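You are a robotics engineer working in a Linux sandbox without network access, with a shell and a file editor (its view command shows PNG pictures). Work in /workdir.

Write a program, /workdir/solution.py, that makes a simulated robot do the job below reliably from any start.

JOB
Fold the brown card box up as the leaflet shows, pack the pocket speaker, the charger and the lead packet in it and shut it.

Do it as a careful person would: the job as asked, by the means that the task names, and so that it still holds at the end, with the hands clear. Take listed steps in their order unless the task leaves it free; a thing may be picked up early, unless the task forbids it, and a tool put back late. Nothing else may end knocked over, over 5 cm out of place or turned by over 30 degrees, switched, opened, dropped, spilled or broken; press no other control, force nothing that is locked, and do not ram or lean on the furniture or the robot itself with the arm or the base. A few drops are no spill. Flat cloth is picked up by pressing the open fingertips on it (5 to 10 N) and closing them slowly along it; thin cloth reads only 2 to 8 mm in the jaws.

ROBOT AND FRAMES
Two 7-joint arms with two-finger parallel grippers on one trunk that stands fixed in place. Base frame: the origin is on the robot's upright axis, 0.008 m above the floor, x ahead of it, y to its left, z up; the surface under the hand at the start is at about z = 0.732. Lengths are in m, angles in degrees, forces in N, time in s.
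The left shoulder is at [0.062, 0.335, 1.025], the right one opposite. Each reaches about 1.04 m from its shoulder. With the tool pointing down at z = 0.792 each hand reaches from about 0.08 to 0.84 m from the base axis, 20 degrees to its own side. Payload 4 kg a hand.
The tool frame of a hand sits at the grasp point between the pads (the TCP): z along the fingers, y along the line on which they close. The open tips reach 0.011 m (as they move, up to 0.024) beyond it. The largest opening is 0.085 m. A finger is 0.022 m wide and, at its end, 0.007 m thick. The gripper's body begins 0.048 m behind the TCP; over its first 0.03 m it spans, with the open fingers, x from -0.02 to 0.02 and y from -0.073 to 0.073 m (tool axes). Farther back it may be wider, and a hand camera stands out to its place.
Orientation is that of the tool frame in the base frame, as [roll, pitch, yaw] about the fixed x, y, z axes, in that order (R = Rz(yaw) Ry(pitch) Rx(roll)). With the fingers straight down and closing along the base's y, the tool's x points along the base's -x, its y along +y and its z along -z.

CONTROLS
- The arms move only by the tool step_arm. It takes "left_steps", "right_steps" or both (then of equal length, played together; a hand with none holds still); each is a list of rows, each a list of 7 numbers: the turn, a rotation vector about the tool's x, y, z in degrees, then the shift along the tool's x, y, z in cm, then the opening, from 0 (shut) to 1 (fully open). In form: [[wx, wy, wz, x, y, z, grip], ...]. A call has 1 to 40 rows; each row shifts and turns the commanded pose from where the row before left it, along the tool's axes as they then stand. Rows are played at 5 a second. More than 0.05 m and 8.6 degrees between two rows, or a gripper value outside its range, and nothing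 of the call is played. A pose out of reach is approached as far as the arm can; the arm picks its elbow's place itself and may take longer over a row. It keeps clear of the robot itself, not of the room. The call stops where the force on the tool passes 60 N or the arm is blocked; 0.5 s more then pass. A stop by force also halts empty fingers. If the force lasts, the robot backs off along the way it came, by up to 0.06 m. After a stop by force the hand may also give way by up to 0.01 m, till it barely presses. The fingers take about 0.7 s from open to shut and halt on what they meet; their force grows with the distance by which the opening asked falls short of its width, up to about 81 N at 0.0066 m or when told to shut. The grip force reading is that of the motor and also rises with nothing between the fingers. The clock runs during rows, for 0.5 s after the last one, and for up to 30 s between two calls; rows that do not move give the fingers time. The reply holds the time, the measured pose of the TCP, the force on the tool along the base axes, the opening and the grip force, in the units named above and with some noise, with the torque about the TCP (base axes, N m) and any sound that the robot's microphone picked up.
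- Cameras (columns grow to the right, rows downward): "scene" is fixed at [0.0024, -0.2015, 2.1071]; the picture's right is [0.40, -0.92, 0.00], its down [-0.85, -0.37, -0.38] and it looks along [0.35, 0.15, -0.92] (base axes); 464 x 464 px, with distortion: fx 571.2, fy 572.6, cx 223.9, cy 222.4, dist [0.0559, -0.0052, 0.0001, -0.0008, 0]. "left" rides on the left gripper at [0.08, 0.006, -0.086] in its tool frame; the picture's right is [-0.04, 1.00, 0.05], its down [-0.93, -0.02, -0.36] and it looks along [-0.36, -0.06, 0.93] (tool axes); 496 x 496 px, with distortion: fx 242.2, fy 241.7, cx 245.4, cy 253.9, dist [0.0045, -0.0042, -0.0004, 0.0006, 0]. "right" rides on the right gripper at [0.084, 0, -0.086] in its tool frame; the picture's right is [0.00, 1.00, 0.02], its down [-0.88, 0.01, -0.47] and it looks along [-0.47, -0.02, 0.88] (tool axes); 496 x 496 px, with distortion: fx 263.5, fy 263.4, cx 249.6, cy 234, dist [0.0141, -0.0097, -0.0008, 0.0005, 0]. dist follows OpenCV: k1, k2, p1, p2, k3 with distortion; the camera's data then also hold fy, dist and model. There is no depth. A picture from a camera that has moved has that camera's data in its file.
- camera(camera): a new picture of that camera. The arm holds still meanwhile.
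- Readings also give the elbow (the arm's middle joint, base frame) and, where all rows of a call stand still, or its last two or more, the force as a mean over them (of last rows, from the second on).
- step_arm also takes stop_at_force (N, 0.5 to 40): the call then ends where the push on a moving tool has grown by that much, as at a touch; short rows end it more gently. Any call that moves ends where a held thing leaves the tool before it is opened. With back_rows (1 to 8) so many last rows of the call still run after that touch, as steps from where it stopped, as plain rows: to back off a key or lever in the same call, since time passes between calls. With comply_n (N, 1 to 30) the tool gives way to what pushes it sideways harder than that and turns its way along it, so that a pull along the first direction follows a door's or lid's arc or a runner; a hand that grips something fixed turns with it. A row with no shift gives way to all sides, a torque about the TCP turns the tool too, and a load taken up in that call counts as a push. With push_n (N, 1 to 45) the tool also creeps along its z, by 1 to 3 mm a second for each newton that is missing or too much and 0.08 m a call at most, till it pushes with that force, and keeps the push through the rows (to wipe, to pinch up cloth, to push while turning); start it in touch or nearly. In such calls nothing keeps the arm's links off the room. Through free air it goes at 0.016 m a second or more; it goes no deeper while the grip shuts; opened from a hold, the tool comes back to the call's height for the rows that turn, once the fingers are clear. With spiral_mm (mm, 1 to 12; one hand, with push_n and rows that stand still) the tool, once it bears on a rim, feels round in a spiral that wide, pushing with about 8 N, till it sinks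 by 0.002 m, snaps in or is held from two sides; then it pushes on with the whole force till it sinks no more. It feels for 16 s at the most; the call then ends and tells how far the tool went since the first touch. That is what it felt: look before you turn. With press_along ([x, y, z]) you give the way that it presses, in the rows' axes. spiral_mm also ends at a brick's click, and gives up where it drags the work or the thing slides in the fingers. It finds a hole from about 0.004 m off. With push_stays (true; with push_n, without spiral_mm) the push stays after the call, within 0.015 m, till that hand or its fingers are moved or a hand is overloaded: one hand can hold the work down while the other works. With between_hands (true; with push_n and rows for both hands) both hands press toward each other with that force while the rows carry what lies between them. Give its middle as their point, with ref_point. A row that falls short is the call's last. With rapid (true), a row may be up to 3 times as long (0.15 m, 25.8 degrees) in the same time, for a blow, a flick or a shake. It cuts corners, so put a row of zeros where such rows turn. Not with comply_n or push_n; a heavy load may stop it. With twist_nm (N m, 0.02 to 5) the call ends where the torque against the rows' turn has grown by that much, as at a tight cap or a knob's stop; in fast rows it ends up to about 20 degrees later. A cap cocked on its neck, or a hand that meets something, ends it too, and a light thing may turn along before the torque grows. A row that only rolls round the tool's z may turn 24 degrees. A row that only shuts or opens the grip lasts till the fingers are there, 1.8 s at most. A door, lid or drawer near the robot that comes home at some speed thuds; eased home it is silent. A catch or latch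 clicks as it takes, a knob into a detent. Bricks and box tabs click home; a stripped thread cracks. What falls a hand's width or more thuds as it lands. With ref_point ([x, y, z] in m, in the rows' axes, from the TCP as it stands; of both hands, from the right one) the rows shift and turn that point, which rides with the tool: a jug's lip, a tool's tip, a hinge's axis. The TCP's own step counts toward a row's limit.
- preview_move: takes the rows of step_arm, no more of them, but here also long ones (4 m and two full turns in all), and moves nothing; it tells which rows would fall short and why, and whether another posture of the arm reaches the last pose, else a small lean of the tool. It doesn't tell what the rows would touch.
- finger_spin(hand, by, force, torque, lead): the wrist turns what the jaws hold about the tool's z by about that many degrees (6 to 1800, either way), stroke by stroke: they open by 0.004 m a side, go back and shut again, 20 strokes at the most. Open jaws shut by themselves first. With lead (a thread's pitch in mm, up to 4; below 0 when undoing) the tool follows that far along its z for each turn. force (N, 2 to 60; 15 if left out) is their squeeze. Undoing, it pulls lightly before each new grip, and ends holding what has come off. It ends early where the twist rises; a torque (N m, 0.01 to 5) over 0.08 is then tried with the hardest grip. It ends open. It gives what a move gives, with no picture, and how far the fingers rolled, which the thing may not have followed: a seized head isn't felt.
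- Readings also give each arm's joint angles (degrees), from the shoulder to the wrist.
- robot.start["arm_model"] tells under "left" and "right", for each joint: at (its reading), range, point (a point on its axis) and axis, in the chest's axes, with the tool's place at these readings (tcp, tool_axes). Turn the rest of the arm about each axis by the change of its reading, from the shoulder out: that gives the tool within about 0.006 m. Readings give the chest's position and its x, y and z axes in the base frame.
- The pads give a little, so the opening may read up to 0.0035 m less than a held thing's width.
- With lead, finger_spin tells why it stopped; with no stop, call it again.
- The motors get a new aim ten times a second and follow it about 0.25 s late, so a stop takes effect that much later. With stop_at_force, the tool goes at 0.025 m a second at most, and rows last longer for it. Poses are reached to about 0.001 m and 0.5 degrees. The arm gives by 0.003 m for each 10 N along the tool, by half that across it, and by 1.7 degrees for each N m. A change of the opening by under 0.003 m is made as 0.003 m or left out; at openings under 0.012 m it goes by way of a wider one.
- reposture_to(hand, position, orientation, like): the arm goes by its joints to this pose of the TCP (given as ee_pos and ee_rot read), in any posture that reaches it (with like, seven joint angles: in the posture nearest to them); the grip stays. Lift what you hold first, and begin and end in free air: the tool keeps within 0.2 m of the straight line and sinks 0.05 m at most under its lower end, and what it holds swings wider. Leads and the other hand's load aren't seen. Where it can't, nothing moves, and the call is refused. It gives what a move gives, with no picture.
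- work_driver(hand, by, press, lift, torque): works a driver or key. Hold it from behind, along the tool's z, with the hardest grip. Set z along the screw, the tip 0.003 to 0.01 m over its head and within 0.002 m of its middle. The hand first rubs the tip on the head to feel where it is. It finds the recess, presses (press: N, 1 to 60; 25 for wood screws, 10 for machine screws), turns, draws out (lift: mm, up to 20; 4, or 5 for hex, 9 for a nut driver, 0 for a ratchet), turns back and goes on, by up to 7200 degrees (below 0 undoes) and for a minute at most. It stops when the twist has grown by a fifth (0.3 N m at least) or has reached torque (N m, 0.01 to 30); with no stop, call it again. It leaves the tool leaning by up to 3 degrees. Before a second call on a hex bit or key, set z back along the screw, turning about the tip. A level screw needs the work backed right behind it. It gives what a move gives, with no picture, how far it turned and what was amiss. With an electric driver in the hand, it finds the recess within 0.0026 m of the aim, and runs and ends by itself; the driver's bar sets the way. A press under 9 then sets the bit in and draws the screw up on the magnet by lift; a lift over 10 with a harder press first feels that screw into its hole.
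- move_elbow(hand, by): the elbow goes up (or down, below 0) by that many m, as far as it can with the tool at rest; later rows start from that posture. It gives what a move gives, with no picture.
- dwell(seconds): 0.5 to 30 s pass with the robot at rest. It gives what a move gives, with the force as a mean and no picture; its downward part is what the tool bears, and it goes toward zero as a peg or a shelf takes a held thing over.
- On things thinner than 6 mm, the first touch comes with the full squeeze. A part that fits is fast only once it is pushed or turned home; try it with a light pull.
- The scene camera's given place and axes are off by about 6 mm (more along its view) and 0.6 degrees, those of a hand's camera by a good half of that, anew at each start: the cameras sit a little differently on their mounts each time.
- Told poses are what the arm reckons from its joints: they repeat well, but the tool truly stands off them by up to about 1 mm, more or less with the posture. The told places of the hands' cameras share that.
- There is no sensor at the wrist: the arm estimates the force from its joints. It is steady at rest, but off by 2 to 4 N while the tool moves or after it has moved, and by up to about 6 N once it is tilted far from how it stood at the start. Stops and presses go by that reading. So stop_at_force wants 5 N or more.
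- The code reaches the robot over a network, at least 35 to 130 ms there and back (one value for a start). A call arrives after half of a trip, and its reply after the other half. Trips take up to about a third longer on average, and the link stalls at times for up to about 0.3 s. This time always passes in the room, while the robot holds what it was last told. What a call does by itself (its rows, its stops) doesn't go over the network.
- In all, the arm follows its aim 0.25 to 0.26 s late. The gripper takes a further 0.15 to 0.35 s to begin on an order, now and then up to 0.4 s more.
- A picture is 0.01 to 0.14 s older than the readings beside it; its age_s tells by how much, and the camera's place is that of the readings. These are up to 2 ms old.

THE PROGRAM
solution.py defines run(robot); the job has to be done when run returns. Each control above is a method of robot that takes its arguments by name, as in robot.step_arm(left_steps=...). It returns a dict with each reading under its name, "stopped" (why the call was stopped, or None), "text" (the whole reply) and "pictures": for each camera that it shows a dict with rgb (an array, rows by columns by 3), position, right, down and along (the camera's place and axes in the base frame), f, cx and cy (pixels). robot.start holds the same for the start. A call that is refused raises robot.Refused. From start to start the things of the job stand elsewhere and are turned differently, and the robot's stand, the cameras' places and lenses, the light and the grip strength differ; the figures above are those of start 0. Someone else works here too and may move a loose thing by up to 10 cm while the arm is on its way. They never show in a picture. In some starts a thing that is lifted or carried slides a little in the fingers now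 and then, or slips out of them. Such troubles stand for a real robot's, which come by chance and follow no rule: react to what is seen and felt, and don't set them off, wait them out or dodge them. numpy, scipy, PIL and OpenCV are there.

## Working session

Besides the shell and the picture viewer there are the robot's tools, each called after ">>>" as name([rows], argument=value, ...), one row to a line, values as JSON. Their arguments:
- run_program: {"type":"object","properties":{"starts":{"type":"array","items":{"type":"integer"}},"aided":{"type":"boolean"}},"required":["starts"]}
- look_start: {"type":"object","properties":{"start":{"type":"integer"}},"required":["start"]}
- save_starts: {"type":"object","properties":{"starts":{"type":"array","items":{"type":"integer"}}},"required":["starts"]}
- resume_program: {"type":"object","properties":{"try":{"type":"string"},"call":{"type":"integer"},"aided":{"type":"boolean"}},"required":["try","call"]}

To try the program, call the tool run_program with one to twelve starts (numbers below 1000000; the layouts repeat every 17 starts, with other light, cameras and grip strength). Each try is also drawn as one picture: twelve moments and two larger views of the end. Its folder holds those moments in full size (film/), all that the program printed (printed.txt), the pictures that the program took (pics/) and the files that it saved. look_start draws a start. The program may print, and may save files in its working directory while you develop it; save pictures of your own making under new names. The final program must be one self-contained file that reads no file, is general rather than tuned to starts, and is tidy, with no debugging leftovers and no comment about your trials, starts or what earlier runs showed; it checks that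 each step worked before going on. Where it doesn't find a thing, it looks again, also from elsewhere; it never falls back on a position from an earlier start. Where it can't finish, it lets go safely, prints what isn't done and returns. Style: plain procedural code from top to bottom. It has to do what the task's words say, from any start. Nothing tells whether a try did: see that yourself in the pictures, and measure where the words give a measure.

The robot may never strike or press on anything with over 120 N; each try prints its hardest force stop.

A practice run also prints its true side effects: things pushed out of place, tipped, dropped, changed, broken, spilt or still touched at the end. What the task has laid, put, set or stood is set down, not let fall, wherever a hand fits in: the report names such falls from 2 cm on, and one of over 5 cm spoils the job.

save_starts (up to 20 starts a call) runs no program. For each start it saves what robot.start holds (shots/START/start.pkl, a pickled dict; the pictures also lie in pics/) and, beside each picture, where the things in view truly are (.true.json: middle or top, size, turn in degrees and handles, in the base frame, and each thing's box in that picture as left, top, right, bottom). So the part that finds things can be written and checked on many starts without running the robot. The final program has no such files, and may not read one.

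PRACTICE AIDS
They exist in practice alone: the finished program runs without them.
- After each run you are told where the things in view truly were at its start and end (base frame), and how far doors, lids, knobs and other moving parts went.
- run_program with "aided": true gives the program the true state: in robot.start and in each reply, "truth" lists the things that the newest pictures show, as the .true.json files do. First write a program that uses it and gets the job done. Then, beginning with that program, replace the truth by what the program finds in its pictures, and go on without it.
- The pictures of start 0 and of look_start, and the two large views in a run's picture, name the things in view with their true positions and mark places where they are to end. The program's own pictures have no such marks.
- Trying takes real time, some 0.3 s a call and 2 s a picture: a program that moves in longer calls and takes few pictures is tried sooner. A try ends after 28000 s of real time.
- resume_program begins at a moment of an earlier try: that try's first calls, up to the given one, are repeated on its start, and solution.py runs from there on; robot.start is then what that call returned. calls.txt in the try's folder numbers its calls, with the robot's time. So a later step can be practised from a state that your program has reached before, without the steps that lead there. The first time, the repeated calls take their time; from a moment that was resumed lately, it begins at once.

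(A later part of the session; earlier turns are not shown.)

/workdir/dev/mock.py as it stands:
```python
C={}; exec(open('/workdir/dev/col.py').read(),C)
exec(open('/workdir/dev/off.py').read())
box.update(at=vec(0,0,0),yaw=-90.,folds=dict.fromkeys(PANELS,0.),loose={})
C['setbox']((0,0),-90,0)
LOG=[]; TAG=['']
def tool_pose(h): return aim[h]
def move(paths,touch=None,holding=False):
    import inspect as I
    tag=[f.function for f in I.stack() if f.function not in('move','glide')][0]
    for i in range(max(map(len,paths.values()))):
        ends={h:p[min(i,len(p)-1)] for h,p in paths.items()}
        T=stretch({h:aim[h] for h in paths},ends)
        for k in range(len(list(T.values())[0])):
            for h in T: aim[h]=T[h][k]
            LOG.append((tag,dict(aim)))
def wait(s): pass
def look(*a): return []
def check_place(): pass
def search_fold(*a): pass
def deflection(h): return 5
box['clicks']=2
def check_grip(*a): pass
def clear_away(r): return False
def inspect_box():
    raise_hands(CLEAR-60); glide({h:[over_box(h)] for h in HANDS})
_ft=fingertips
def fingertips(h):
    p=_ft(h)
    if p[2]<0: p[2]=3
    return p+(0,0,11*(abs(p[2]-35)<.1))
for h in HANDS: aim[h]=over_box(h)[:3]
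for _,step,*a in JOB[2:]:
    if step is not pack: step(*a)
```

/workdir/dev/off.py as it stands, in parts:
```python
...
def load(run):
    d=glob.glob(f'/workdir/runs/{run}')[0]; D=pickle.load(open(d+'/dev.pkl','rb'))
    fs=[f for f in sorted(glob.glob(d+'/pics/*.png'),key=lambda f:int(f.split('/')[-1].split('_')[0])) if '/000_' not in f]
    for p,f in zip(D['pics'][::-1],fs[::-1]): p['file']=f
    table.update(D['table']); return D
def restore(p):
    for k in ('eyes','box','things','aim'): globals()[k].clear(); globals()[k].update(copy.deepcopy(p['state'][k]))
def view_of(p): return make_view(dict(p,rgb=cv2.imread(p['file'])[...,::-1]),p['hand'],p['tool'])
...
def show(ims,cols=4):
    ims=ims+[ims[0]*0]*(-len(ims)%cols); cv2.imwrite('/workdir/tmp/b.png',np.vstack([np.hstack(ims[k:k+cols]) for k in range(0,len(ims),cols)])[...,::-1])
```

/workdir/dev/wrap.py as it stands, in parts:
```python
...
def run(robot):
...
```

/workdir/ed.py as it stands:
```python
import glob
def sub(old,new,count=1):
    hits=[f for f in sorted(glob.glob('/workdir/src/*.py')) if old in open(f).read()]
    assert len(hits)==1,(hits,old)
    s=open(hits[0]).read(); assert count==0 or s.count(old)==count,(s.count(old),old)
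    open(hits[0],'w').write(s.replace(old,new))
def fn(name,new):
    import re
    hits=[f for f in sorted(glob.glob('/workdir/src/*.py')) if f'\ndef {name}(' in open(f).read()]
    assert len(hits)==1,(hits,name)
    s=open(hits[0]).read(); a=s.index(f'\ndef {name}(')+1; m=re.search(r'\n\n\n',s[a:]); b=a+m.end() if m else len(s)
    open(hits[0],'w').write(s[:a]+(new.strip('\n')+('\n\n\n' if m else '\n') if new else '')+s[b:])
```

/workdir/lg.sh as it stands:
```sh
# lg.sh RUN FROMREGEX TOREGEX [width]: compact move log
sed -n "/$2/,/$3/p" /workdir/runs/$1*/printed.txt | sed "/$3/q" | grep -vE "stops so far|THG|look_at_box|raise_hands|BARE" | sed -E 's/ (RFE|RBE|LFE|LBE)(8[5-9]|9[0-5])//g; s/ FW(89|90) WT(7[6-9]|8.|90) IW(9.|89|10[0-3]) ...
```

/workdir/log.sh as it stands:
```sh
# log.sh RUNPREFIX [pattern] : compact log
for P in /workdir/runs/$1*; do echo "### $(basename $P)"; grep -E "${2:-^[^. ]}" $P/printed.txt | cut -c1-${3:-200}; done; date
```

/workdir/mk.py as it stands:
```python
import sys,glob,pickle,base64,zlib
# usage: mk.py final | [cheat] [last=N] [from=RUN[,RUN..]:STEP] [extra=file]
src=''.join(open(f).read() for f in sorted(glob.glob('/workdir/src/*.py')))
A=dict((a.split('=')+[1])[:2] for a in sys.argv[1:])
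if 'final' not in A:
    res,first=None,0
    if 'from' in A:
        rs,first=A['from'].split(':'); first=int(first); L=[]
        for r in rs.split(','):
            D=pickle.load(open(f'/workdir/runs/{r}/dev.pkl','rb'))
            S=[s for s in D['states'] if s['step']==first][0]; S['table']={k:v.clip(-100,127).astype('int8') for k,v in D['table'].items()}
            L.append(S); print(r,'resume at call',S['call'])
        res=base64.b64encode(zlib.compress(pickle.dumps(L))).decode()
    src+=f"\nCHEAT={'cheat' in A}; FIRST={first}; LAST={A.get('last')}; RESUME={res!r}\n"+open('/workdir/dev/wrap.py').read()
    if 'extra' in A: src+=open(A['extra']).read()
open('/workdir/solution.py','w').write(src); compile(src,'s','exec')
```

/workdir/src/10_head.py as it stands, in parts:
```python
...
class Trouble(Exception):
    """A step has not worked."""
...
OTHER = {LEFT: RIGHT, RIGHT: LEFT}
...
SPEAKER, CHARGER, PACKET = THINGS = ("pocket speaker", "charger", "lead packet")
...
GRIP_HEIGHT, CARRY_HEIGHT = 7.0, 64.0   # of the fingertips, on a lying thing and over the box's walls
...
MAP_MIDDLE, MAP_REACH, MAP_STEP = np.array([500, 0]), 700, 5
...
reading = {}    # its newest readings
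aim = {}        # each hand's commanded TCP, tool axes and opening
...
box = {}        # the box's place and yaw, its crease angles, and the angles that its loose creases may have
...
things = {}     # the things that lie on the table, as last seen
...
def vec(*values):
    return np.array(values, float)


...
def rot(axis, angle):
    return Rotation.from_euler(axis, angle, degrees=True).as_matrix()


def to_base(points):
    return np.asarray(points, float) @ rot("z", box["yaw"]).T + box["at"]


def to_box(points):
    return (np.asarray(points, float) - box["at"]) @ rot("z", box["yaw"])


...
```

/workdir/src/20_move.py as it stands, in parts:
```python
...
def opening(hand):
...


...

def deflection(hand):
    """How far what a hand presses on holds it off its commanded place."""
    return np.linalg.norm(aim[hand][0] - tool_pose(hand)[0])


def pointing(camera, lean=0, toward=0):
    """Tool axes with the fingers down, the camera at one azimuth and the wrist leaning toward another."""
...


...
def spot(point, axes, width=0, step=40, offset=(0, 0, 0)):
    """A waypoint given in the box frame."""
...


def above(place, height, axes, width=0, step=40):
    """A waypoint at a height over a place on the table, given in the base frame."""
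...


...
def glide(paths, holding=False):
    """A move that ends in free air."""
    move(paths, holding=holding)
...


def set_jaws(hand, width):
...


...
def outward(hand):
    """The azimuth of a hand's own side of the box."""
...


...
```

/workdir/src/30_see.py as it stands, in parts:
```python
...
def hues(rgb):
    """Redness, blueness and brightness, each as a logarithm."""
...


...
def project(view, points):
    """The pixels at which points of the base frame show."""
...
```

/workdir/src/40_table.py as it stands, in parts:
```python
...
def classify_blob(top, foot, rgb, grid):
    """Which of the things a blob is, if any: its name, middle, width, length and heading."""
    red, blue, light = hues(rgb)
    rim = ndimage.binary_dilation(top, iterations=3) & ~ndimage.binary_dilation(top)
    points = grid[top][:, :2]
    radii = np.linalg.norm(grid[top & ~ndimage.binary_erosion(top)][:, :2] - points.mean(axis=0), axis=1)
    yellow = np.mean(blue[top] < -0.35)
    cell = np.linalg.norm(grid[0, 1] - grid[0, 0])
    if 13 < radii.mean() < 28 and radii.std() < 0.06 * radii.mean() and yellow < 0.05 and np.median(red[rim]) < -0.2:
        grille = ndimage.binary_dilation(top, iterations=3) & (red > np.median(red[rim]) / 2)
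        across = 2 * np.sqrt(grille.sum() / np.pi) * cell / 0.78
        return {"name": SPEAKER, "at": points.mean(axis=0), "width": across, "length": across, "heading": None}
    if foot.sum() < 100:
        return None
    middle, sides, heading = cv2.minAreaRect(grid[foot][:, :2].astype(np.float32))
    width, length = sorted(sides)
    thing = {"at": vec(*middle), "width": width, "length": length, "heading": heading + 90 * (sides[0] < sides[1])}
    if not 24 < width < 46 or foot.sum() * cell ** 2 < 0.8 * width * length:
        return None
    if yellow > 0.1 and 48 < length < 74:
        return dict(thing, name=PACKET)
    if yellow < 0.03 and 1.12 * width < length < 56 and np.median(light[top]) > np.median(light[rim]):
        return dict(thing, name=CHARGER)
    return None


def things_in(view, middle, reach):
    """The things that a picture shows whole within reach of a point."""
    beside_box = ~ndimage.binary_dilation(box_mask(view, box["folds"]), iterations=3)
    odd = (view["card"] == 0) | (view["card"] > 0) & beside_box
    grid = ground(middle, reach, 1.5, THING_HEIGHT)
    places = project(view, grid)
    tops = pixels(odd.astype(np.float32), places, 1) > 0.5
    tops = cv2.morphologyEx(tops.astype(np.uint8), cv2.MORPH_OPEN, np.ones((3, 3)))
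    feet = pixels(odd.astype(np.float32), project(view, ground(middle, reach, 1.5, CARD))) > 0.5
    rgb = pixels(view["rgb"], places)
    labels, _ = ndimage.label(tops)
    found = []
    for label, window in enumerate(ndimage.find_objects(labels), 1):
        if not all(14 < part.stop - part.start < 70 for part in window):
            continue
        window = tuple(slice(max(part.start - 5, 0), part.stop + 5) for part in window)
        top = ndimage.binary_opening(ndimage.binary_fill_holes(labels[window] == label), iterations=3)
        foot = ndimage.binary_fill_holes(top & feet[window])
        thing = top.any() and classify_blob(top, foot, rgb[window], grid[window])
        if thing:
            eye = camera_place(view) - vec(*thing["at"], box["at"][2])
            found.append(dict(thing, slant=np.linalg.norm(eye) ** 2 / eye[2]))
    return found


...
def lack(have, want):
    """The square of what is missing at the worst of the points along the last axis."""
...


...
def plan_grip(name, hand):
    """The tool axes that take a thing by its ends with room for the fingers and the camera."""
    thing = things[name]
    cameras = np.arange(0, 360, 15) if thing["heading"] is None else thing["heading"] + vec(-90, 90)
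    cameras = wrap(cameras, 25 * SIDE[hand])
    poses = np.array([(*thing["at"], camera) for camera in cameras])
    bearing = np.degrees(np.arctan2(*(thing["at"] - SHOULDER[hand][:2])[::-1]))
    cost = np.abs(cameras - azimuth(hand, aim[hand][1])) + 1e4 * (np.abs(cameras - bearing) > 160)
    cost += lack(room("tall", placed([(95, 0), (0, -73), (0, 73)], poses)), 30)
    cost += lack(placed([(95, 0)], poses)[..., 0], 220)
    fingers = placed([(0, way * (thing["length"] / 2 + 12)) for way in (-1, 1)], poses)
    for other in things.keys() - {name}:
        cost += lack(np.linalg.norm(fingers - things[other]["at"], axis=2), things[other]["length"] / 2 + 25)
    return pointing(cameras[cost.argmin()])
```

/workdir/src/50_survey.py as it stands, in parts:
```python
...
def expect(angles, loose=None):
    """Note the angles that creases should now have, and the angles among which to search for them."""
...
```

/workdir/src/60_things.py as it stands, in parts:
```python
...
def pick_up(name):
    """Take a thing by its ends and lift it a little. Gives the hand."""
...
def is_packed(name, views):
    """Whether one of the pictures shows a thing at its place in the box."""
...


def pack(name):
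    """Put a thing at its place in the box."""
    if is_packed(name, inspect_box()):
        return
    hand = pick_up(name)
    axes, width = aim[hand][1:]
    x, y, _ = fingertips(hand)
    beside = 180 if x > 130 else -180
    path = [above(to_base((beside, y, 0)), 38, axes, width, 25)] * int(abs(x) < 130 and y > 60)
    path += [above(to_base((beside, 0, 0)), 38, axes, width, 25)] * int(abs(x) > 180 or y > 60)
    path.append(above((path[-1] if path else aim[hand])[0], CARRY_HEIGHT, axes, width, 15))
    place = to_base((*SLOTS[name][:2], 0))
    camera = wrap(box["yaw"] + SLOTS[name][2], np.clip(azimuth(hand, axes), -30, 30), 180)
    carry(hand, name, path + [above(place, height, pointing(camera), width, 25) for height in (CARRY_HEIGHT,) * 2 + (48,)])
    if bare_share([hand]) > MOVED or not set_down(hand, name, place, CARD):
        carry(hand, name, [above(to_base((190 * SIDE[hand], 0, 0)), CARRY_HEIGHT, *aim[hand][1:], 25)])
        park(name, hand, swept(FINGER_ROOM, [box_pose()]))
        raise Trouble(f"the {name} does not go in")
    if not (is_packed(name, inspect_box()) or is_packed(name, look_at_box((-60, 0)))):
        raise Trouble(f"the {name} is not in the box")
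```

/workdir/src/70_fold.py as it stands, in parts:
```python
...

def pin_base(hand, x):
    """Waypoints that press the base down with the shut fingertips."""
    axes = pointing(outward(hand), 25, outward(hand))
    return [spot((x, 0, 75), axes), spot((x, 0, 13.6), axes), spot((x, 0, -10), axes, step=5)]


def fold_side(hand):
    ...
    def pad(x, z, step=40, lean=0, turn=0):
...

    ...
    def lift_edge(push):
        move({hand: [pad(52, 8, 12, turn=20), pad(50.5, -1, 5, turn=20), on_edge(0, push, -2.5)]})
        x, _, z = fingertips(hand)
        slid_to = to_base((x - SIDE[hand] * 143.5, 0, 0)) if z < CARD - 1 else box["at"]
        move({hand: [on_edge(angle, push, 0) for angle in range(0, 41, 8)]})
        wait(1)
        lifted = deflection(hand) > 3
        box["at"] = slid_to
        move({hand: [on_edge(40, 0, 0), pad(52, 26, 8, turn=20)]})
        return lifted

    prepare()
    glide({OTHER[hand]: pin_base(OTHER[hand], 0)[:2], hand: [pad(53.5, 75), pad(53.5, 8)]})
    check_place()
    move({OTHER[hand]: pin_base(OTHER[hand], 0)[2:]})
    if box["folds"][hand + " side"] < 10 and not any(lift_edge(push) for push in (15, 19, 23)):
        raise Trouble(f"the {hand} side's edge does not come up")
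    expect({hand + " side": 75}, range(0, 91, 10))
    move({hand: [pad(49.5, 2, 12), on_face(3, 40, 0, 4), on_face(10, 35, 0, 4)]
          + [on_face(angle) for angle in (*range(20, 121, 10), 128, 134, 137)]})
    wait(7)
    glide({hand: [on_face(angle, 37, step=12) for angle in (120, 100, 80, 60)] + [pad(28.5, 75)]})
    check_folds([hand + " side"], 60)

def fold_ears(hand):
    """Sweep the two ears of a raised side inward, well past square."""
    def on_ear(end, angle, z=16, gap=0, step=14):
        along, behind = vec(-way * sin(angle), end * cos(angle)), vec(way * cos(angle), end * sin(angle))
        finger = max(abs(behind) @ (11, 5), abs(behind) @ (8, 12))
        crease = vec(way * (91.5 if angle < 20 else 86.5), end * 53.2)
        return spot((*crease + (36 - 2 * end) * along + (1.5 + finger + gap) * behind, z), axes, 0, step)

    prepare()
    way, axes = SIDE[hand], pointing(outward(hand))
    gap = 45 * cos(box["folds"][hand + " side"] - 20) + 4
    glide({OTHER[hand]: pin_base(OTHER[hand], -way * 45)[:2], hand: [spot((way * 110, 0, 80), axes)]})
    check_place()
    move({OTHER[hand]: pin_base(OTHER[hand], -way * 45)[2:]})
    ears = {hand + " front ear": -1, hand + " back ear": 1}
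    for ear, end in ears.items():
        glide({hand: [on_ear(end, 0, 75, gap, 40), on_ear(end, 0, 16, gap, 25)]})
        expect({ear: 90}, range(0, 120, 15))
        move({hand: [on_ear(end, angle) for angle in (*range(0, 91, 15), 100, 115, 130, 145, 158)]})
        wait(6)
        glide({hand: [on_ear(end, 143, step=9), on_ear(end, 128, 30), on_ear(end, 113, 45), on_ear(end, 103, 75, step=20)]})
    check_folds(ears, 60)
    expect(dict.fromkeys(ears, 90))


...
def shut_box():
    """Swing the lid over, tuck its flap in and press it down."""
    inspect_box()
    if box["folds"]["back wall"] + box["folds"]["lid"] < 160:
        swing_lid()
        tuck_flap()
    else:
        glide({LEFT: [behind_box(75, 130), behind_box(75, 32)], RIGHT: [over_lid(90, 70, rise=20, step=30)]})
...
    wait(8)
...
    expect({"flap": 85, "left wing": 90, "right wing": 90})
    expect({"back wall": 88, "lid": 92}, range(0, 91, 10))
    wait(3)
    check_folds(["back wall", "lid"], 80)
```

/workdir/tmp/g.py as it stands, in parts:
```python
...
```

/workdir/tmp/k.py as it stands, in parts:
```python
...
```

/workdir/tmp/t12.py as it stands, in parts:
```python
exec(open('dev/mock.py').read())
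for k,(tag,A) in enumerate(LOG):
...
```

```bash
cd /workdir && cat > tmp/e.py <<'EOF'
from ed import *
fn('deflection','''def deflection(hand):
    """How far what a hand presses on holds it off its commanded place, along the box's axes."""
    return to_box(aim[hand][0]) - to_box(tool_pose(hand)[0])
''')
sub('lifted = deflection(hand) > 3','lifted = abs(deflection(hand)[0]) > 3')
fn('pin_base','''def over_base(hand, x, z, step=40):
    return spot((x, 0, z), pointing(outward(hand), 25, outward(hand)), 0, step)


def pin_base(hand, x, force):
    """Press the base down with the shut fingertips, as deep as the arm's give needs for a force in N."""
    check_place()
    move({hand: [over_base(hand, x, -7, 5)]})
    depth = np.clip(14 * force / max(reading[hand + "_force"][2], 1), 11, 27)
    move({hand: [over_base(hand, x, 7 - depth, 5)]})
''')
sub('''    glide({OTHER[hand]: pin_base(OTHER[hand], 0)[:2], hand: [pad(53.5, 75), pad(53.5, 8)]})
    check_place()
    move({OTHER[hand]: pin_base(OTHER[hand], 0)[2:]})
''','''    glide({OTHER[hand]: [over_base(OTHER[hand], 0, z) for z in (75, 14)], hand: [pad(53.5, 75), pad(53.5, 8)]})
    pin_base(OTHER[hand], 0, 37)
''')
sub('''    glide({OTHER[hand]: pin_base(OTHER[hand], -way * 45)[:2], hand: [spot((way * 110, 0, 80), axes)]})
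    check_place()
    move({OTHER[hand]: pin_base(OTHER[hand], -way * 45)[2:]})
''','''    glide({OTHER[hand]: [over_base(OTHER[hand], -way * 45, z) for z in (75, 14)],
           hand: [spot((way * 110, 0, 80), axes)]})
    pin_base(OTHER[hand], -way * 45, 28)
''')
s=open('dev/mock.py').read()
s=s.replace('def deflection(h): return 5','def deflection(h): return vec(5,0,0)\nreading.update(left_force=[0,0,30],right_force=[0,0,30])')
open('dev/mock.py','w').write(s)
EOF
PYTHONPATH=. python3 tmp/e.py
grep -E "^(THG|==|the)" runs/056_start62/printed.txt | head -12 | cut -c1-130
cat > tmp/t21.py <<'EOF'
exec(open('dev/off.py').read())
D=load('056_start62'); ims=[]
_c=classify_blob
def classify_blob(top,foot,rgb,grid):
    r=_c(top,foot,rgb,grid); pts=grid[top][:,:2]
    if np.linalg.norm(pts.mean(0)-(320,448))<30:
        red,blue,_=hues(rgb); rim=ndimage.binary_dilation(top,iterations=3)&~ndimage.binary_dilation(top)
        radii=np.linalg.norm(grid[top&~ndimage.binary_erosion(top)][:,:2]-pts.mean(0),axis=1)
        print('  r',round(radii.mean(),1),round(radii.std()/radii.mean(),3),round(np.mean(blue[top]<-.35),2),round(np.median(red[rim]),2),r and r['name'],end='')
    return r
for p in D['pics'][:32]:
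    restore(p); box['at'][2]=D['pics'][12]['state']['box']['at'][2]
    if p['state']['eyes'][p['hand']]['gain'] is None: pass
    v=view_of(p); u=project(v,vec(320,448,box['at'][2]+20))
    if (u>10).all() and (u<486).all():
        print(p['call'],p['tag'],u.round(),end=''); things_in(v,MAP_MIDDLE,600); print()
        im=(v['rgb']*1.3).clip(0,255).astype(np.uint8); ims.append(cv2.resize(cv2.getRectSubPix(im,(100,100),tuple(map(float,u))),(200,200)))
show(ims[:10],5)
EOF
python3 tmp/t21.py
```

```text
== step 0 survey () call 0 t=0
THG 18 | lea 570 -106 36x60 e -0.6 -0.8 l3.1 a1 | cha 321 450 24x31 e -95.2 -41.0 l-14.2 a-70
== step 1 bring_blank () call 18 t=39
THG 22
THG 29 | lea 570 -106 36x60 e -0.8 -1.0 l3.0 a0 | cha 418 489 31x39 e 1.5 -2.0 l-6.1 a2
THG 35 | lea 570 -105 36x61 e -0.5 -0.2 l3.7 a-0 | cha 417 489 29x37 e 1.1 -1.8 l-8.1 a2
THG 41 | lea 570 -106 36x60 e -0.6 -1.0 l2.6 a0 | cha 419 489 30x40 e 2.9 -1.7 l-5.4 a2
THG 47 | lea 569 -107 36x59 e -2.1 -1.8 l2.2 a0 | cha 418 492 34x43 e 1.6 0.7 l-1.8 a-4
the pocket speaker is not to be found; trying again
THG 51
THG 58 | lea 570 -106 36x60 e -0.9 -0.8 l2.6 a0 | cha 419 489 31x39 e 2.6 -2.4 l-6.4 a-2
THG 64 | lea 571 -105 36x61 e -0.0 0.3 l3.7 a0 | cha 418 491 27x35 e 2.0 -0.4 l-9.8 a-1
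5 overview:757 [ 94. 354.]
8 overview:759 [296. 229.]  r 18.3 0.044 0.0 -0.16 charger
12 survey:806 [319. 479.]
22 look_at_box:817 [320. 453.]
25 overview:757 [115. 332.]
28 overview:759 [328. 212.]  r 17.4 0.023 0.0 -0.16 None
31 overview:757 [ 71. 379.]
34 overview:759 [276. 250.]  r 16.7 0.037 0.0 -0.14 None
37 overview:757 [ 92. 357.]
40 overview:759 [297. 233.]  r 17.7 0.044 0.0 -0.14 None
43 overview:757 [141. 303.]
46 overview:759 [363. 186.]  r 17.0 0.055 0.0 -0.2 None
51 look_at_box:817 [319. 454.]
54 overview:757 [116. 331.]
57 overview:759 [329. 211.]  r 17.4 0.042 0.0 -0.15 None
```

View /workdir/tmp/b.png

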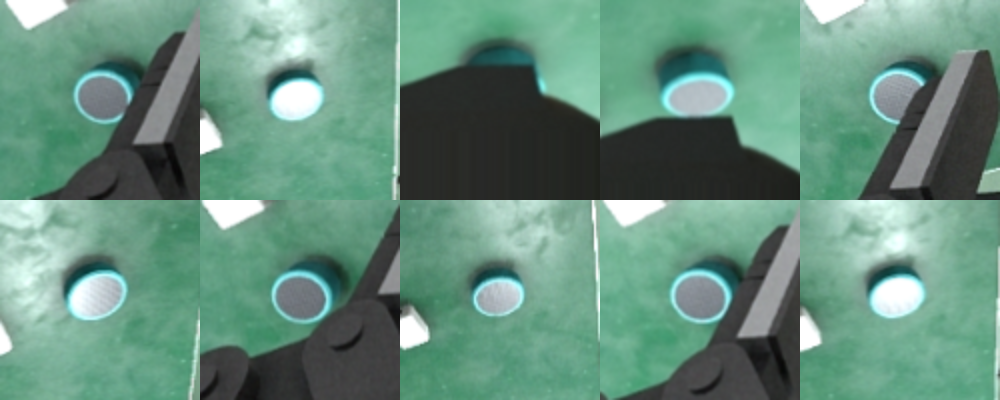

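```bash
cd /workdir && cat > tmp/reg.py <<'EOF'
exec(open('dev/off.py').read())
from multiprocessing import Pool
from collections import Counter
cv2.setNumThreads(1)
def job(run):
    D=load(run); C=Counter(); bad=[]; S0=D['states'][1]
    for p in D['pics']:
        if not p['tag'].startswith(('overview','hover','look_at','survey')) or p['step']>10: continue
        restore(p)
        if p['step']==0: restore(dict(state=S0))
        v=view_of(p); hov=p['tag'].startswith('hover')
        for t in things_in(v,*((p['tool'][0],170) if hov else (MAP_MIDDLE,600))):
            T=p['truth'].get(t['name']); ok=T and np.linalg.norm(t['at']-np.array(T['centre'][:2])*1000)<15
            C[t['name'][:3],bool(ok)]+=1
            if not ok: bad.append((run[:3]+run[9:],p['call'],t['name'][:3],*t['at'].round(),round(t['width']),round(t['length'])))
    return C,bad
runs=[r.split('/')[-1] for pre in sys.argv[1:] for r in sorted(glob.glob(f'runs/{pre}*'))]
with Pool(4) as P: R=P.map(job,runs)
print(sorted(sum((c for c,_ in R),Counter()).items())); print(*[' '.join(map(str,b)) for _,B in R for b in B[:4]],sep='; ')
EOF
nproc; time python3 tmp/reg.py 052 056
cat > tmp/e.py <<'EOF'
from ed import *
sub('''    if 13 < radii.mean() < 28 and radii.std() < 0.06 * radii.mean() and yellow < 0.05 and np.median(red[rim]) < -0.2:
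''','''    around = ndimage.binary_dilation(top, iterations=8) & ~ndimage.binary_dilation(top, iterations=6)
    distinct = np.median(red[rim]) < -0.2 or np.median(light[rim]) > np.median(light[around]) + 0.25
    if 13 < radii.mean() < 28 and radii.std() < 0.06 * radii.mean() and yellow < 0.05 and distinct:
''')
sub('slice(max(part.start - 5, 0), part.stop + 5)','slice(max(part.start - 8, 0), part.stop + 8)')
EOF
PYTHONPATH=. python3 tmp/e.py; python3 tmp/reg.py 052 056
```

```text
2
[(('cha', False), 2), (('cha', True), 424), (('lea', True), 266), (('poc', True), 404)]
05661 311 cha 494.0 186.0 24 28; 05662 8 cha 321.0 450.0 24 31
[(('cha', True), 424), (('lea', True), 266), (('poc', True), 417)]

real	0m41.710s
user	1m12.503s
sys	0m9.497s
```

```bash
cd /workdir && ./lg.sh 056_start58 '^. 370' 'XXX' 165 | sed -E 's/ RW9. LW(8|9).//; s/ L\[.*\|/ |/' | grep -v "let:"; python3 mk.py from=056_start58:8
```

```text
370 748 tuck:1439 | BW84 LID70 FLA68 err[0.2 -1.9 0.5 0.7]
371 750 tuck:1441 | BW86 LID68 FLA75 err[0.4 -5.8 0.5 0.7]
372 752 tuck:1442 R[-25 -21 69] e[0 1 1] F[0 -2 1] w38.1/2 | BW84 LID70 FLA114 err[0.4 -5.8 0.5 0.7]
373 753 tuck:1443 R[-25 -25 64] e[0 -2 -1] F[0 -1 3] w38.4/4 | BW86 LID75 FLA109 err[0.4 -5.8 0.5 0.7]
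374 756 tuck:1444 R[-25 -47 64] e[0 -2 0] F[-2 0 4] w70.7/1 | BW85 LID75 FLA90 err[-0.2 -14.9 0.5 1.7]
375 759 shut:1455 R[-26 -47 55] e[1 -5 -19] F[9 -3 28] w72.4/13 | BW85 LID76 FLA89 err[-1.2 -15.9 0.5 1.7]
377 770 shut:1457 R[-24 -51 57] e[-1 -1 1] F[2 -1 0] w70.7/1 | BW85 LID75 FLA90 err[0.0 -19.9 0.5 1.7]
LOC 382 [0.06, 0.7, 0.19, 0.41] 307 230 280 err[-0.6 -24.0 0.5 0.5] t0 BW84/51 LID10/44 FLA85/68 1.6s
the lid is not folded; trying again
LOC 386 [0.62, 0.54, 0.73, 0.38] 280 226 279 err[-0.5 3.4 0.5 0.5] t0 BW42/51 LID53/44 FLA85/68 1.5s
387 790 swing:1423 | BW51 LID44 FLA68 err[-0.5 3.4 0.5 0.5]
390 792 swing:1427 | BW51 LID44 FLA68 err[-0.5 3.4 0.5 0.5]
391 798 swing:1431 R[-25 -53 74] e[0 0 0] F[1 -1 3] w70.7/0 | BW51 LID69 FLA68 err[-0.5 3.4 0.5 0.5]
392 801 swing:1433 R[-25 -37 79] e[0 0 0] F[-1 0 -1] w38.8/1 | BW51 LID70 FLA68 err[-0.5 3.4 0.5 0.5]
395 806 tuck:1439 | BW86 LID70 FLA68 err[0.3 2.2 0.5 0.5]
396 808 tuck:1441 | BW86 LID68 FLA73 err[0.1 -4.8 0.5 1.5]
397 810 tuck:1442 R[-25 -20 70] e[0 0 0] F[1 -4 0] w38.8/2 | BW85 LID69 FLA115 err[1.1 -5.0 0.5 2.5]
398 812 tuck:1443 R[-25 -26 64] e[0 -2 -2] F[1 -2 3] w39.1/5 | BW87 LID74 FLA110 err[1.1 -5.0 0.5 2.5]
399 815 tuck:1444 R[-25 -49 63] e[0 -1 0] F[1 -1 1] w70.4/0 | BW87 LID74 FLA68 err[0.6 -14.0 0.5 3.5]
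400 818 shut:1455 R[-27 -52 44] e[1 -1 -8] F[4 -3 16] w72.1/9 | FW91 WT89 IW90 BW91 LID82 FLA53 err[-1.2 -12.7 0.5 3.5]
>> 402 ['stopped in row 8 (right hand): the held thing left the tool; the commanded pose is now the measured one']
403 830 shut:1457 R[-25 -53 58] e[0 1 -1] F[1 -2 2] w70.4/0 | BW87 LID72 FLA57 err[0.6 -20.1 0.5 4.5]
LOC 408 [0.58, 0.62, 0.68, 0.24] 242 207 284 err[-0.4 -2.2 0.5 -0.1] t0 BW52/52 LID49/48 FLA85/62 1.4s
Stopped, as the back wall is not folded. Not done: shutting the box
END 409 t=842 BW52 LID48 FLA62 err[-0.4 -2.2 0.5 -0.1]
                                                                                                                                                                     
056_start58 resume at call 250
```

```bash
cd /workdir && cat > tmp/e.py <<'EOF'
from ed import *
sub('''    expect({"flap": 85, "left wing": 90, "right wing": 90})
''','')
EOF
PYTHONPATH=. python3 tmp/e.py; sed -n '/^def tuck_flap/,$p' src/70_fold.py; ls runs | tail -2; python3 mk.py from=056_start58:8
```

```text
def tuck_flap():
    """Bend the flap in behind the front wall, with the left hand as a stop behind the box."""
    glide({LEFT: [shifted(tool_pose(LEFT), (-12, -5, 18), 8), spot((-150, 0, 80), pointing(135, 35, 180)),
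                  shifted(behind_box(85, 40), (-90, 0, 0)), behind_box(72, 32)]})
    move({LEFT: [behind_box(56, 32, 4)]})
    move({RIGHT: [over_crease(65, 90, 26), over_crease(65, 114, 26), over_crease(65, 114, 26)]})
    move({RIGHT: [over_crease(69, 114, 24), over_crease(73, 110, 20), over_crease(77, 102, 15),
                  over_crease(80, 96, 11), over_crease(82, 92, 8)]})
    move({RIGHT: [spot((-25, -7, 57), pointing(0, 6, -90), 70, 2, (0, -35, 0))]})


def shut_box():
    """Swing the lid over, tuck its flap in and press it down."""
    inspect_box()
    if box["folds"]["back wall"] + box["folds"]["lid"] < 160:
        swing_lid()
        tuck_flap()
    else:
        glide({LEFT: [behind_box(75, 130), behind_box(75, 32)], RIGHT: [over_lid(90, 70, rise=20, step=30)]})
    move({RIGHT: [over_lid(90, angle, 70, step=3) for angle in (85, 89, 92)]})
    wait(8)
    glide({RIGHT: [over_lid(90, 90, 70, rise=20, step=3)], LEFT: [behind_box(75, 36, 4)]})
    expect({"back wall": 88, "lid": 92}, range(0, 91, 10))
    wait(3)
    check_folds(["back wall", "lid"], 80)


062_start59
063_start61
056_start58 resume at call 250
```

>>> resume_program(try="056_start58", call=250, aided=true)

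```text
start 58: the program ran to its end; ended at 716 s after 118 calls; force stops 0; side effects: none; picture: runs/064_start58/film.png
truly, at the start (base frame, m): brown card box middle [0.416, 0.137, 0.734], turned 104.0 degrees; pocket speaker middle [0.462, -0.221, 0.743], turned 131.0 degrees; brown card box inside top [0.414, 0.136, 0.735], turned 104.0 degrees; charger middle [0.247, 0.335, 0.742], turned -124.0 degrees; lead packet middle [0.462, 0.435, 0.741], turned 6.0 degrees; leaflet middle [0.658, -0.208, 0.865], turned -88.0 degrees; brown card box right front ear middle [0.469, 0.262, 0.734], turned to -0.0 degrees (shut 90.0, open 0.0); brown card box right side middle [0.389, 0.243, 0.734], turned to 0.0 degrees (shut 90.0, open 0.0); brown card box right back ear middle [0.313, 0.224, 0.734], turned to 0.0 degrees (shut 90.0, open 0.0); brown card box inner wall middle [0.542, 0.168, 0.734], turned to -0.0 degrees (shut 90.0, open 0.0); brown card box wall top middle [0.518, 0.162, 0.734], turned to -0.0 degrees (shut 90.0, open 0.0); brown card box front wall middle [0.492, 0.156, 0.734], turned to -0.0 degrees (shut 90.0, open 0.0); wash basket middle [0.667, -0.64, 0.772], turned -85.0 degrees; brown card box left side middle [0.442, 0.031, 0.734], turned to -0.0 degrees (shut 90.0, open 0.0); brown card box left back ear middle [0.365, 0.012, 0.734], turned to 0.0 degrees (shut 90.0, open 0.0)
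truly, at the end (base frame, m): brown card box inside top [0.415, 0.232, 0.735], turned -103.0 degrees; brown card box left lid wing middle [0.437, 0.311, 0.761], turned to 88.9 degrees (shut 90.0, open 0.0); brown card box left side middle [0.433, 0.317, 0.756], turned to 89.5 degrees (shut 90.0, open 0.0); brown card box right back ear middle [0.452, 0.161, 0.756], turned to 89.4 degrees (shut 90.0, open 0.0); brown card box right lid wing middle [0.401, 0.152, 0.761], turned to 93.0 degrees (shut 90.0, open 0.0); brown card box lid middle [0.42, 0.231, 0.777], turned to 94.7 degrees (shut 90.0, open 0.0); brown card box right side middle [0.394, 0.148, 0.756], turned to 89.7 degrees (shut 90.0, open 0.0); brown card box wall top middle [0.361, 0.244, 0.779], turned to 89.2 degrees (shut 90.0, open 0.0); brown card box back wall middle [0.47, 0.219, 0.756], turned to 87.3 degrees (shut 90.0, open 0.0); brown card box lid flap middle [0.369, 0.242, 0.757], turned to 84.9 degrees (shut 90.0, open 0.0); brown card box inner wall middle [0.365, 0.243, 0.757], turned to 89.9 degrees (shut 90.0, open 0.0); brown card box front wall middle [0.358, 0.245, 0.756], turned to 89.3 degrees (shut 90.0, open 0.0); leaflet middle [0.658, -0.208, 0.865], turned -88.0 degrees
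truly, parts that move: brown card box right front ear turns from 90 (shut) to 0 (open) degrees: -0 at the start, -0.8 to 153.3 on the way, 89.6 at the end; brown card box right side turns from 90 (shut) to 0 (open) degrees: 0 at the start, 0 to 134.6 on the way, 89.7 at the end; brown card box right back ear turns from 90 (shut) to 0 (open) degrees: 0 at the start, -0.8 to 153.8 on the way, 89.4 at the end; brown card box inner wall turns from 90 (shut) to 0 (open) degrees: -0 at the start, -10.6 to 108.8 on the way, 89.9 at the end; brown card box wall top turns from 90 (shut) to 0 (open) degrees: -0 at the start, -0 to 98 on the way, 89.2 at the end; brown card box front wall turns from 90 (shut) to 0 (open) degrees: -0 at the start, -0 to 90.6 on the way, 89.3 at the end; brown card box left side turns from 90 (shut) to 0 (open) degrees: -0 at the start, -0 to 137.9 on the way, 89.5 at the end; brown card box left back ear turns from 90 (shut) to 0 (open) degrees: 0 at the start, -7.3 to 151.6 on the way, 89.4 at the end
```

```bash
cd /workdir && R=$(ls runs | tail -1 | cut -c1-3); ./log.sh $R '^(>>|[a-z]|St|CH|Tr|END)' 150; python3 tmp/g.py $R; python3 tmp/k.py $R
```

```text
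### 064_start58
END 368 t=716 FW89 WT89 IW90 BW87 LID95 FLA85 RS90 RFE90 RBE89 RW93 LS90 LFE90 LBE89 LW89 err[0.1 -1.4 0.5 -0.4] t0
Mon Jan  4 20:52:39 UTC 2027
58 0  |  |  |  |  | 
064_start58 | 90,65,114 (-38,55) dy-2.9 F2 | 90,77,106 (-42,34) dy-2.9 F5 | 86,85,92 (-47,27) dy-8.0 F0 | 87,95,85 (-46,7) dy-13.1 F2
```

```bash
cd /workdir && cat > tmp/g.py <<'EOF'
import glob,re,sys
for f in sorted(glob.glob(f'runs/{sys.argv[1]}*/printed.txt')):
    seq=[];out=[]
    for l in open(f):
        m=re.search(r'(set_jaws|pick_up|pack|set_down|park):\d+ [LR]\[.*? w([\d.]+)/(\d+)',l)
        if m and m[1]=='set_jaws': seq.append(f'{m[2]}/{m[3]}')
        elif m and seq: out.append(f'n{len(seq)//2} '+' '.join(seq[::2][-3:])+f' >{m[3]}'); seq=[]
        elif m and out and m[1] in('pack','park'): out[-1]+=f'>{m[3]}'
    print(f[14:17],' | '.join(out))
EOF
python3 tmp/g.py 064; cat > tmp/e.py <<'EOF'
from ed import *
sub('''    """Put a thing at its place in the box."""
    if is_packed(name, inspect_box()):
        return
    hand = pick_up(name)
''','''    """Put a thing at its place in the box. One that has slipped and fallen in is taken up again and set down."""
    inspect_box()
    hand = pick_up(name)
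''')
sub('''    for other in things.keys() - {name}:
        cost += lack(np.linalg.norm(fingers''','''    off_walls = np.abs(to_box(np.pad(fingers, ((0, 0), (0, 0), (0, 1))))[..., :2]) - (86, 55)
    cost += lack(np.abs(off_walls.max(axis=2)), 18) * 3
    for other in things.keys() - {name}:
        cost += lack(np.linalg.norm(fingers''')
EOF
PYTHONPATH=. python3 tmp/e.py
cat > tmp/x4.py <<'EOF'
_carry = carry
DROP = {SPEAKER: (-55, 4), CHARGER: (25, 3), PACKET: (10, 6)}
def carry(hand, name, path):
    if len(path) >= 4 and name in DROP:
        x, y = DROP.pop(name)
        glide({hand: path[:-3] + [above(to_base((x, y, 0)), CARRY_HEIGHT, rot('z', 8) @ path[-1][1], path[-1][2], 25)]})
        set_jaws(hand, opening(hand) + 4)
        raise Trouble('test slip')
    _carry(hand, name, path)
EOF
python3 mk.py from=056_start58:8 last=11 extra=tmp/x4.py
```

```text
58/ n6 58.5/0 56.4/0 56.4/16 >16>16 | n3 51.3/0 50.0/6 49.6/13 >13>13 | n8 63.9/0 63.6/4 63.6/2 >2>1
056_start58 resume at call 250
```

>>> resume_program(try="056_start58", call=250, aided=true)

```text
start 58: the program ran to its end; ended at 946 s after 304 calls; force stops 0; side effects: charger was dropped, not set down; lead packet was dropped, not set down; charger was let fall 5 cm into its place; lead packet was let fall 5 cm into its place; picture: runs/065_start58/film.png
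truly, at the start (base frame, m): brown card box middle [0.416, 0.137, 0.734], turned 104.0 degrees; pocket speaker middle [0.462, -0.221, 0.743], turned 131.0 degrees; brown card box inside top [0.414, 0.136, 0.735], turned 104.0 degrees; charger middle [0.247, 0.335, 0.742], turned -124.0 degrees; lead packet middle [0.462, 0.435, 0.741], turned 6.0 degrees; leaflet middle [0.658, -0.208, 0.865], turned -88.0 degrees; brown card box right front ear middle [0.469, 0.262, 0.734], turned to -0.0 degrees (shut 90.0, open 0.0); brown card box right side middle [0.389, 0.243, 0.734], turned to 0.0 degrees (shut 90.0, open 0.0); brown card box right back ear middle [0.313, 0.224, 0.734], turned to 0.0 degrees (shut 90.0, open 0.0); brown card box inner wall middle [0.542, 0.168, 0.734], turned to -0.0 degrees (shut 90.0, open 0.0); brown card box wall top middle [0.518, 0.162, 0.734], turned to -0.0 degrees (shut 90.0, open 0.0); brown card box front wall middle [0.492, 0.156, 0.734], turned to -0.0 degrees (shut 90.0, open 0.0); wash basket middle [0.667, -0.64, 0.772], turned -85.0 degrees; brown card box left side middle [0.442, 0.031, 0.734], turned to -0.0 degrees (shut 90.0, open 0.0); brown card box left back ear middle [0.365, 0.012, 0.734], turned to 0.0 degrees (shut 90.0, open 0.0)
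truly, at the end (base frame, m): brown card box middle [0.43, 0.232, 0.734], turned -106.0 degrees; pocket speaker middle [0.45, 0.273, 0.746], turned -145.0 degrees; brown card box inside top [0.432, 0.231, 0.735], turned -106.0 degrees; charger middle [0.419, 0.18, 0.745], turned -104.0 degrees; lead packet middle [0.432, 0.221, 0.744], turned 79.0 degrees; brown card box wall top middle [0.379, 0.246, 0.779], turned to 89.2 degrees (shut 90.0, open 0.0); brown card box inner wall middle [0.382, 0.245, 0.757], turned to 89.9 degrees (shut 90.0, open 0.0); brown card box front wall middle [0.376, 0.247, 0.756], turned to 89.4 degrees (shut 90.0, open 0.0); brown card box right back ear middle [0.465, 0.158, 0.756], turned to 90.2 degrees (shut 90.0, open 0.0); brown card box right front ear middle [0.363, 0.19, 0.756], turned to 89.6 degrees (shut 90.0, open 0.0); brown card box right side middle [0.406, 0.148, 0.756], turned to 89.7 degrees (shut 90.0, open 0.0); brown card box left back ear middle [0.499, 0.275, 0.755], turned to 87.2 degrees (shut 90.0, open 0.0); brown card box left side middle [0.454, 0.314, 0.756], turned to 91.7 degrees (shut 90.0, open 0.0); brown card box back wall middle [0.504, 0.211, 0.744], turned to 26.5 degrees (shut 90.0, open 0.0); brown card box right lid wing middle [0.541, 0.116, 0.793], turned to 93.4 degrees (shut 90.0, open 0.0); brown card box lid middle [0.568, 0.192, 0.777], turned to 0.3 degrees (shut 90.0, open 0.0)
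truly, parts that move: brown card box right front ear turns from 90 (shut) to 0 (open) degrees: -0 at the start, -0 to 89.6 on the way, 89.6 at the end; brown card box right side turns from 90 (shut) to 0 (open) degrees: 0 at the start, 0 to 89.7 on the way, 89.7 at the end; brown card box right back ear turns from 90 (shut) to 0 (open) degrees: 0 at the start, 0 to 90.2 on the way, 90.2 at the end; brown card box inner wall turns from 90 (shut) to 0 (open) degrees: -0 at the start, -0 to 89.9 on the way, 89.9 at the end; brown card box wall top turns from 90 (shut) to 0 (open) degrees: -0 at the start, -0 to 89.2 on the way, 89.2 at the end; brown card box front wall turns from 90 (shut) to 0 (open) degrees: -0 at the start, -0 to 89.4 on the way, 89.4 at the end; brown card box left side turns from 90 (shut) to 0 (open) degrees: -0 at the start, -0 to 91.8 on the way, 91.7 at the end; brown card box left back ear turns from 90 (shut) to 0 (open) degrees: 0 at the start, 0 to 88.5 on the way, 87.2 at the end
```

```bash
cd /workdir && R=$(ls runs | tail -1 | cut -c1-3); ./log.sh $R '^(>>|[a-z]|St|CH|Tr|END|THG)' 170; python3 tmp/g.py $R
```

```text
### 065_start58
THG 253 | cha 321 465 35x46 e 4.6 -0.3 l-3.8 a0
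THG 256 | poc 464 -223 59x59 e 1.7 -1.7 l1.3 a0
THG 258 | poc 463 -224 61x61 e 1.1 -3.1 l2.5 a0
test slip; trying again
THG 279 | cha 321 465 36x46 e 5.0 -0.3 l-3.8 a0 | poc 441 276 59x59 e 2.1 -1.0 l1.0 a0
THG 282 | poc 441 276 60x60 e 2.4 -0.6 l2.3 a0
THG 284 | poc 442 276 63x63 e 2.8 -1.0 l5.2 a0
the fingers don't get round the pocket speaker; trying again
THG 291 | cha 320 465 35x47 e 4.4 -0.2 l-3.2 a0 | poc 446 277 59x59 e 1.6 -1.7 l1.1 a0
THG 294 | poc 446 278 60x60 e 2.2 -1.2 l1.9 a0
THG 296 | poc 447 277 63x63 e 2.9 -1.8 l5.3 a0
THG 322 | cha 321 465 35x47 e 4.6 -0.1 l-3.5 a0 | poc 451 271 58x58 e 1.2 -2.1 l0.1 a0
THG 325 | cha 321 465 36x47 e 5.0 -0.3 l-3.5 a0 | poc 451 271 58x58 e 1.5 -2.0 l-0.2 a0
THG 328 | cha 320 466 35x48 e 3.7 0.7 l-1.9 a1 | lea 461 486 37x64 e 0.8 0.2 l-0.4 a-0
THG 330 | cha 321 467 35x48 e 4.7 1.5 l-2.3 a0
test slip; trying again
THG 347 | poc 451 271 58x58 e 1.2 -2.0 l-0.3 a0 | cha 427 204 37x50 e 0.5 0.1 l0.1 a0
THG 350 | poc 452 272 61x61 e 2.4 -0.5 l2.6 a0 | cha 428 202 35x50 e 0.8 -1.8 l0.0 a-1
THG 352 | poc 453 272 63x63 e 2.7 -0.7 l5.2 a0 | cha 428 203 35x49 e 1.3 -1.2 l-0.6 a2
THG 372 | poc 451 271 58x58 e 1.3 -2.0 l0.1 a0 | cha 421 183 34x49 e 1.1 1.7 l-1.0 a-2
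THG 375 | poc 451 271 58x58 e 1.3 -2.4 l0.1 a0 | cha 421 183 34x49 e 0.8 1.6 l-1.2 a-0
THG 378 | lea 464 485 37x64 e 3.8 -1.5 l-0.2 a-1
THG 380 | lea 465 483 36x63 e 4.9 -2.6 l-1.3 a-0
test slip; trying again
THG 407 | poc 452 271 58x58 e 1.5 -1.8 l-0.3 a0 | cha 421 182 33x49 e 1.6 1.5 l-0.9 a1
THG 414 | lea 434 221 40x65 e 1.5 0.2 l0.6 a1 | poc 451 273 57x57 e 0.9 0.5 l-0.5 a0 | cha 418 178 37x50 e -0.9 -2.1 l0.3 a1
THG 417 | cha 419 179 36x51 e -0.4 -1.4 l0.6 a-0 | lea 431 218 42x64 e -0.6 -2.8 l-0.2 a-1 | poc 450 273 60x60 e 0.3 0.5 l1.5 a0
THG 419 | poc 450 275 62x62 e -0.2 2.4 l4.4 a0
THG 426 | lea 434 221 40x64 e 1.7 0.0 l0.4 a-0 | poc 451 273 57x57 e 1.3 0.1 l-0.5 a0 | cha 418 177 37x49 e -0.7 -2.6 l-0.5 a-0
THG 429 | poc 450 273 60x60 e 0.0 0.2 l1.8 a0
THG 436 | lea 434 221 40x64 e 1.5 -0.1 l0.2 a0 | poc 451 273 57x57 e 1.1 0.1 l-1.0 a0 | cha 418 178 37x49 e -1.2 -2.4 l-0.5 a-1
THG 439 | cha 419 179 36x51 e -0.3 -1.3 l0.6 a-0 | lea 428 219 42x57 e -3.8 -2.3 l-6.7 a-2 | poc 450 274 59x59 e 0.1 0.6 l1.5 a0
THG 441 | poc 450 275 63x63 e -0.1 2.0 l4.6 a0
THG 448 | lea 434 221 41x64 e 1.7 0.2 l-0.2 a-0 | poc 451 273 57x57 e 1.0 0.0 l-1.0 a0 | cha 419 178 37x51 e -0.2 -2.1 l0.7 a-2
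THG 451 | cha 419 178 36x51 e -0.3 -1.6 l0.7 a-2 | lea 431 218 42x64 e -1.1 -2.7 l-0.5 a-0 | poc 450 273 59x59 e 0.3 0.3 l1.5 a0
THG 453 | poc 450 275 63x63 e -0.2 2.0 l4.7 a0
THG 460 | lea 434 221 41x65 e 1.8 -0.3 l0.7 a0 | poc 451 273 57x57 e 1.3 -0.2 l-1.2 a0 | cha 418 178 37x50 e -0.6 -1.6 l0.5 a-2
THG 463 | cha 419 179 36x51 e -0.4 -1.4 l0.6 a-1 | lea 432 218 42x63 e -0.5 -2.8 l-0.8 a-0 | poc 450 273 60x60 e 0.2 0.3 l1.6 a0
THG 465 | poc 450 275 62x62 e -0.1 2.4 l4.4 a0
THG 472 | lea 434 221 41x64 e 1.8 -0.2 l0.2 a-2 | poc 451 273 57x57 e 1.0 -0.0 l-1.0 a0 | cha 418 179 40x50 e -1.2 -1.5 l-0.3 a-2
THG 475 | cha 419 178 37x51 e -0.1 -1.5 l1.0 a-1 | lea 431 218 42x63 e -1.4 -3.1 l-1.4 a1 | poc 450 273 60x60 e 0.3 0.1 l1.6 a0
THG 477 | poc 450 275 63x63 e -0.3 2.0 l4.5 a0
the lead packet can't be made out; trying again
THG 482 | poc 451 271 58x58 e 1.4 -1.8 l0.1 a0 | cha 421 182 33x49 e 1.7 1.9 l-0.5 a-0
THG 489 | lea 434 221 41x64 e 1.8 -0.2 l-0.5 a-0 | poc 451 273 57x57 e 0.9 0.5 l-0.5 a0 | cha 418 178 37x50 e -0.7 -2.1 l-0.2 a-0
THG 492 | cha 419 179 36x51 e -0.2 -1.2 l0.9 a-0 | poc 450 273 59x59 e 0.4 0.3 l1.3 a0
THG 499 | lea 434 221 40x64 e 1.9 -0.1 l-0.1 a1 | poc 451 273 57x57 e 0.8 0.4 l-0.7 a0 | cha 418 178 37x50 e -1.0 -1.8 l-0.2 a-0
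THG 502 | cha 419 178 37x51 e -0.5 -2.0 l0.7 a-2 | lea 431 218 42x65 e -0.7 -3.1 l0.5 a1 | poc 450 273 60x60 e 0.1 0.1 l1.7 a0
THG 504 | poc 450 276 63x63 e -0.0 2.6 l4.5 a0
THG 511 | lea 434 221 40x64 e 1.8 -0.0 l0.1 a-0 | poc 451 273 57x57 e 0.9 0.0 l-0.5 a0 | cha 418 178 37x50 e -0.6 -2.5 l0.2 a-1
THG 514 | cha 419 179 36x51 e -0.4 -1.2 l0.6 a-0 | lea 431 218 42x64 e -0.6 -2.6 l0.1 a1 | poc 450 273 60x60 e 0.2 0.5 l1.5 a0
THG 516 | poc 450 275 63x63 e 0.0 2.2 l4.6 a0
THG 523 | lea 434 221 40x64 e 2.1 -0.2 l0.3 a0 | poc 451 273 57x57 e 1.4 -0.2 l-0.6 a0 | cha 418 178 37x50 e -1.3 -2.3 l0.2 a-0
THG 526 | cha 419 178 36x51 e -0.5 -1.5 l0.6 a-0 | lea 431 218 42x63 e -0.8 -3.0 l-0.5 a0 | poc 450 273 60x60 e 0.1 0.4 l1.9 a0
THG 528 | poc 450 275 63x63 e -0.1 2.5 l4.6 a0
THG 535 | lea 434 221 41x64 e 1.9 0.2 l-0.4 a1 | poc 451 273 57x57 e 1.0 0.2 l-0.6 a0 | cha 418 178 36x50 e -0.7 -2.1 l-0.2 a-0
THG 538 | cha 418 178 36x51 e -0.5 -1.7 l0.5 a-1 | lea 431 218 42x64 e -0.6 -2.7 l-0.5 a-0 | poc 450 273 60x60 e 0.3 0.2 l1.7 a0
THG 540 | poc 450 275 62x62 e -0.2 2.5 l4.3 a0
THG 547 | lea 434 221 40x64 e 2.0 0.3 l-0.2 a-0 | poc 451 273 57x57 e 1.0 0.4 l-0.6 a0 | cha 419 179 39x50 e -0.4 -1.0 l-0.2 a-0
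THG 550 | cha 419 179 36x51 e -0.5 -1.3 l0.9 a-1 | lea 432 218 42x64 e -0.5 -2.7 l0.1 a-0 | poc 450 274 60x60 e 0.2 0.5 l1.7 a0
THG 552 | poc 450 276 62x62 e -0.3 2.6 l4.4 a0
Stopped, as the lead packet can't be made out. Not done: packing the lead packet
END 554 t=946 FW89 WT89 IW90 BW26 FLA68 RS90 RFE90 RBE90 RW93 LS92 LFE90 LBE87 LW89 err[0.0 -1.7 0.5 0.1] t0
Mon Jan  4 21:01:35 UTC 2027
58/ n5 58.5/0 56.4/0 56.4/16 >16>16 | n0 60.5/0 >6 | n7 58.5/0 56.8/3 56.8/18 >18>18 | n3 52.0/0 49.6/2 49.6/21 >20>21 | n0 53.7/0 >0 | n4 51.3/0 50.0/7 50.0/14 >13>13 | n8 63.9/0 63.6/3 63.6/2 >2>2
```

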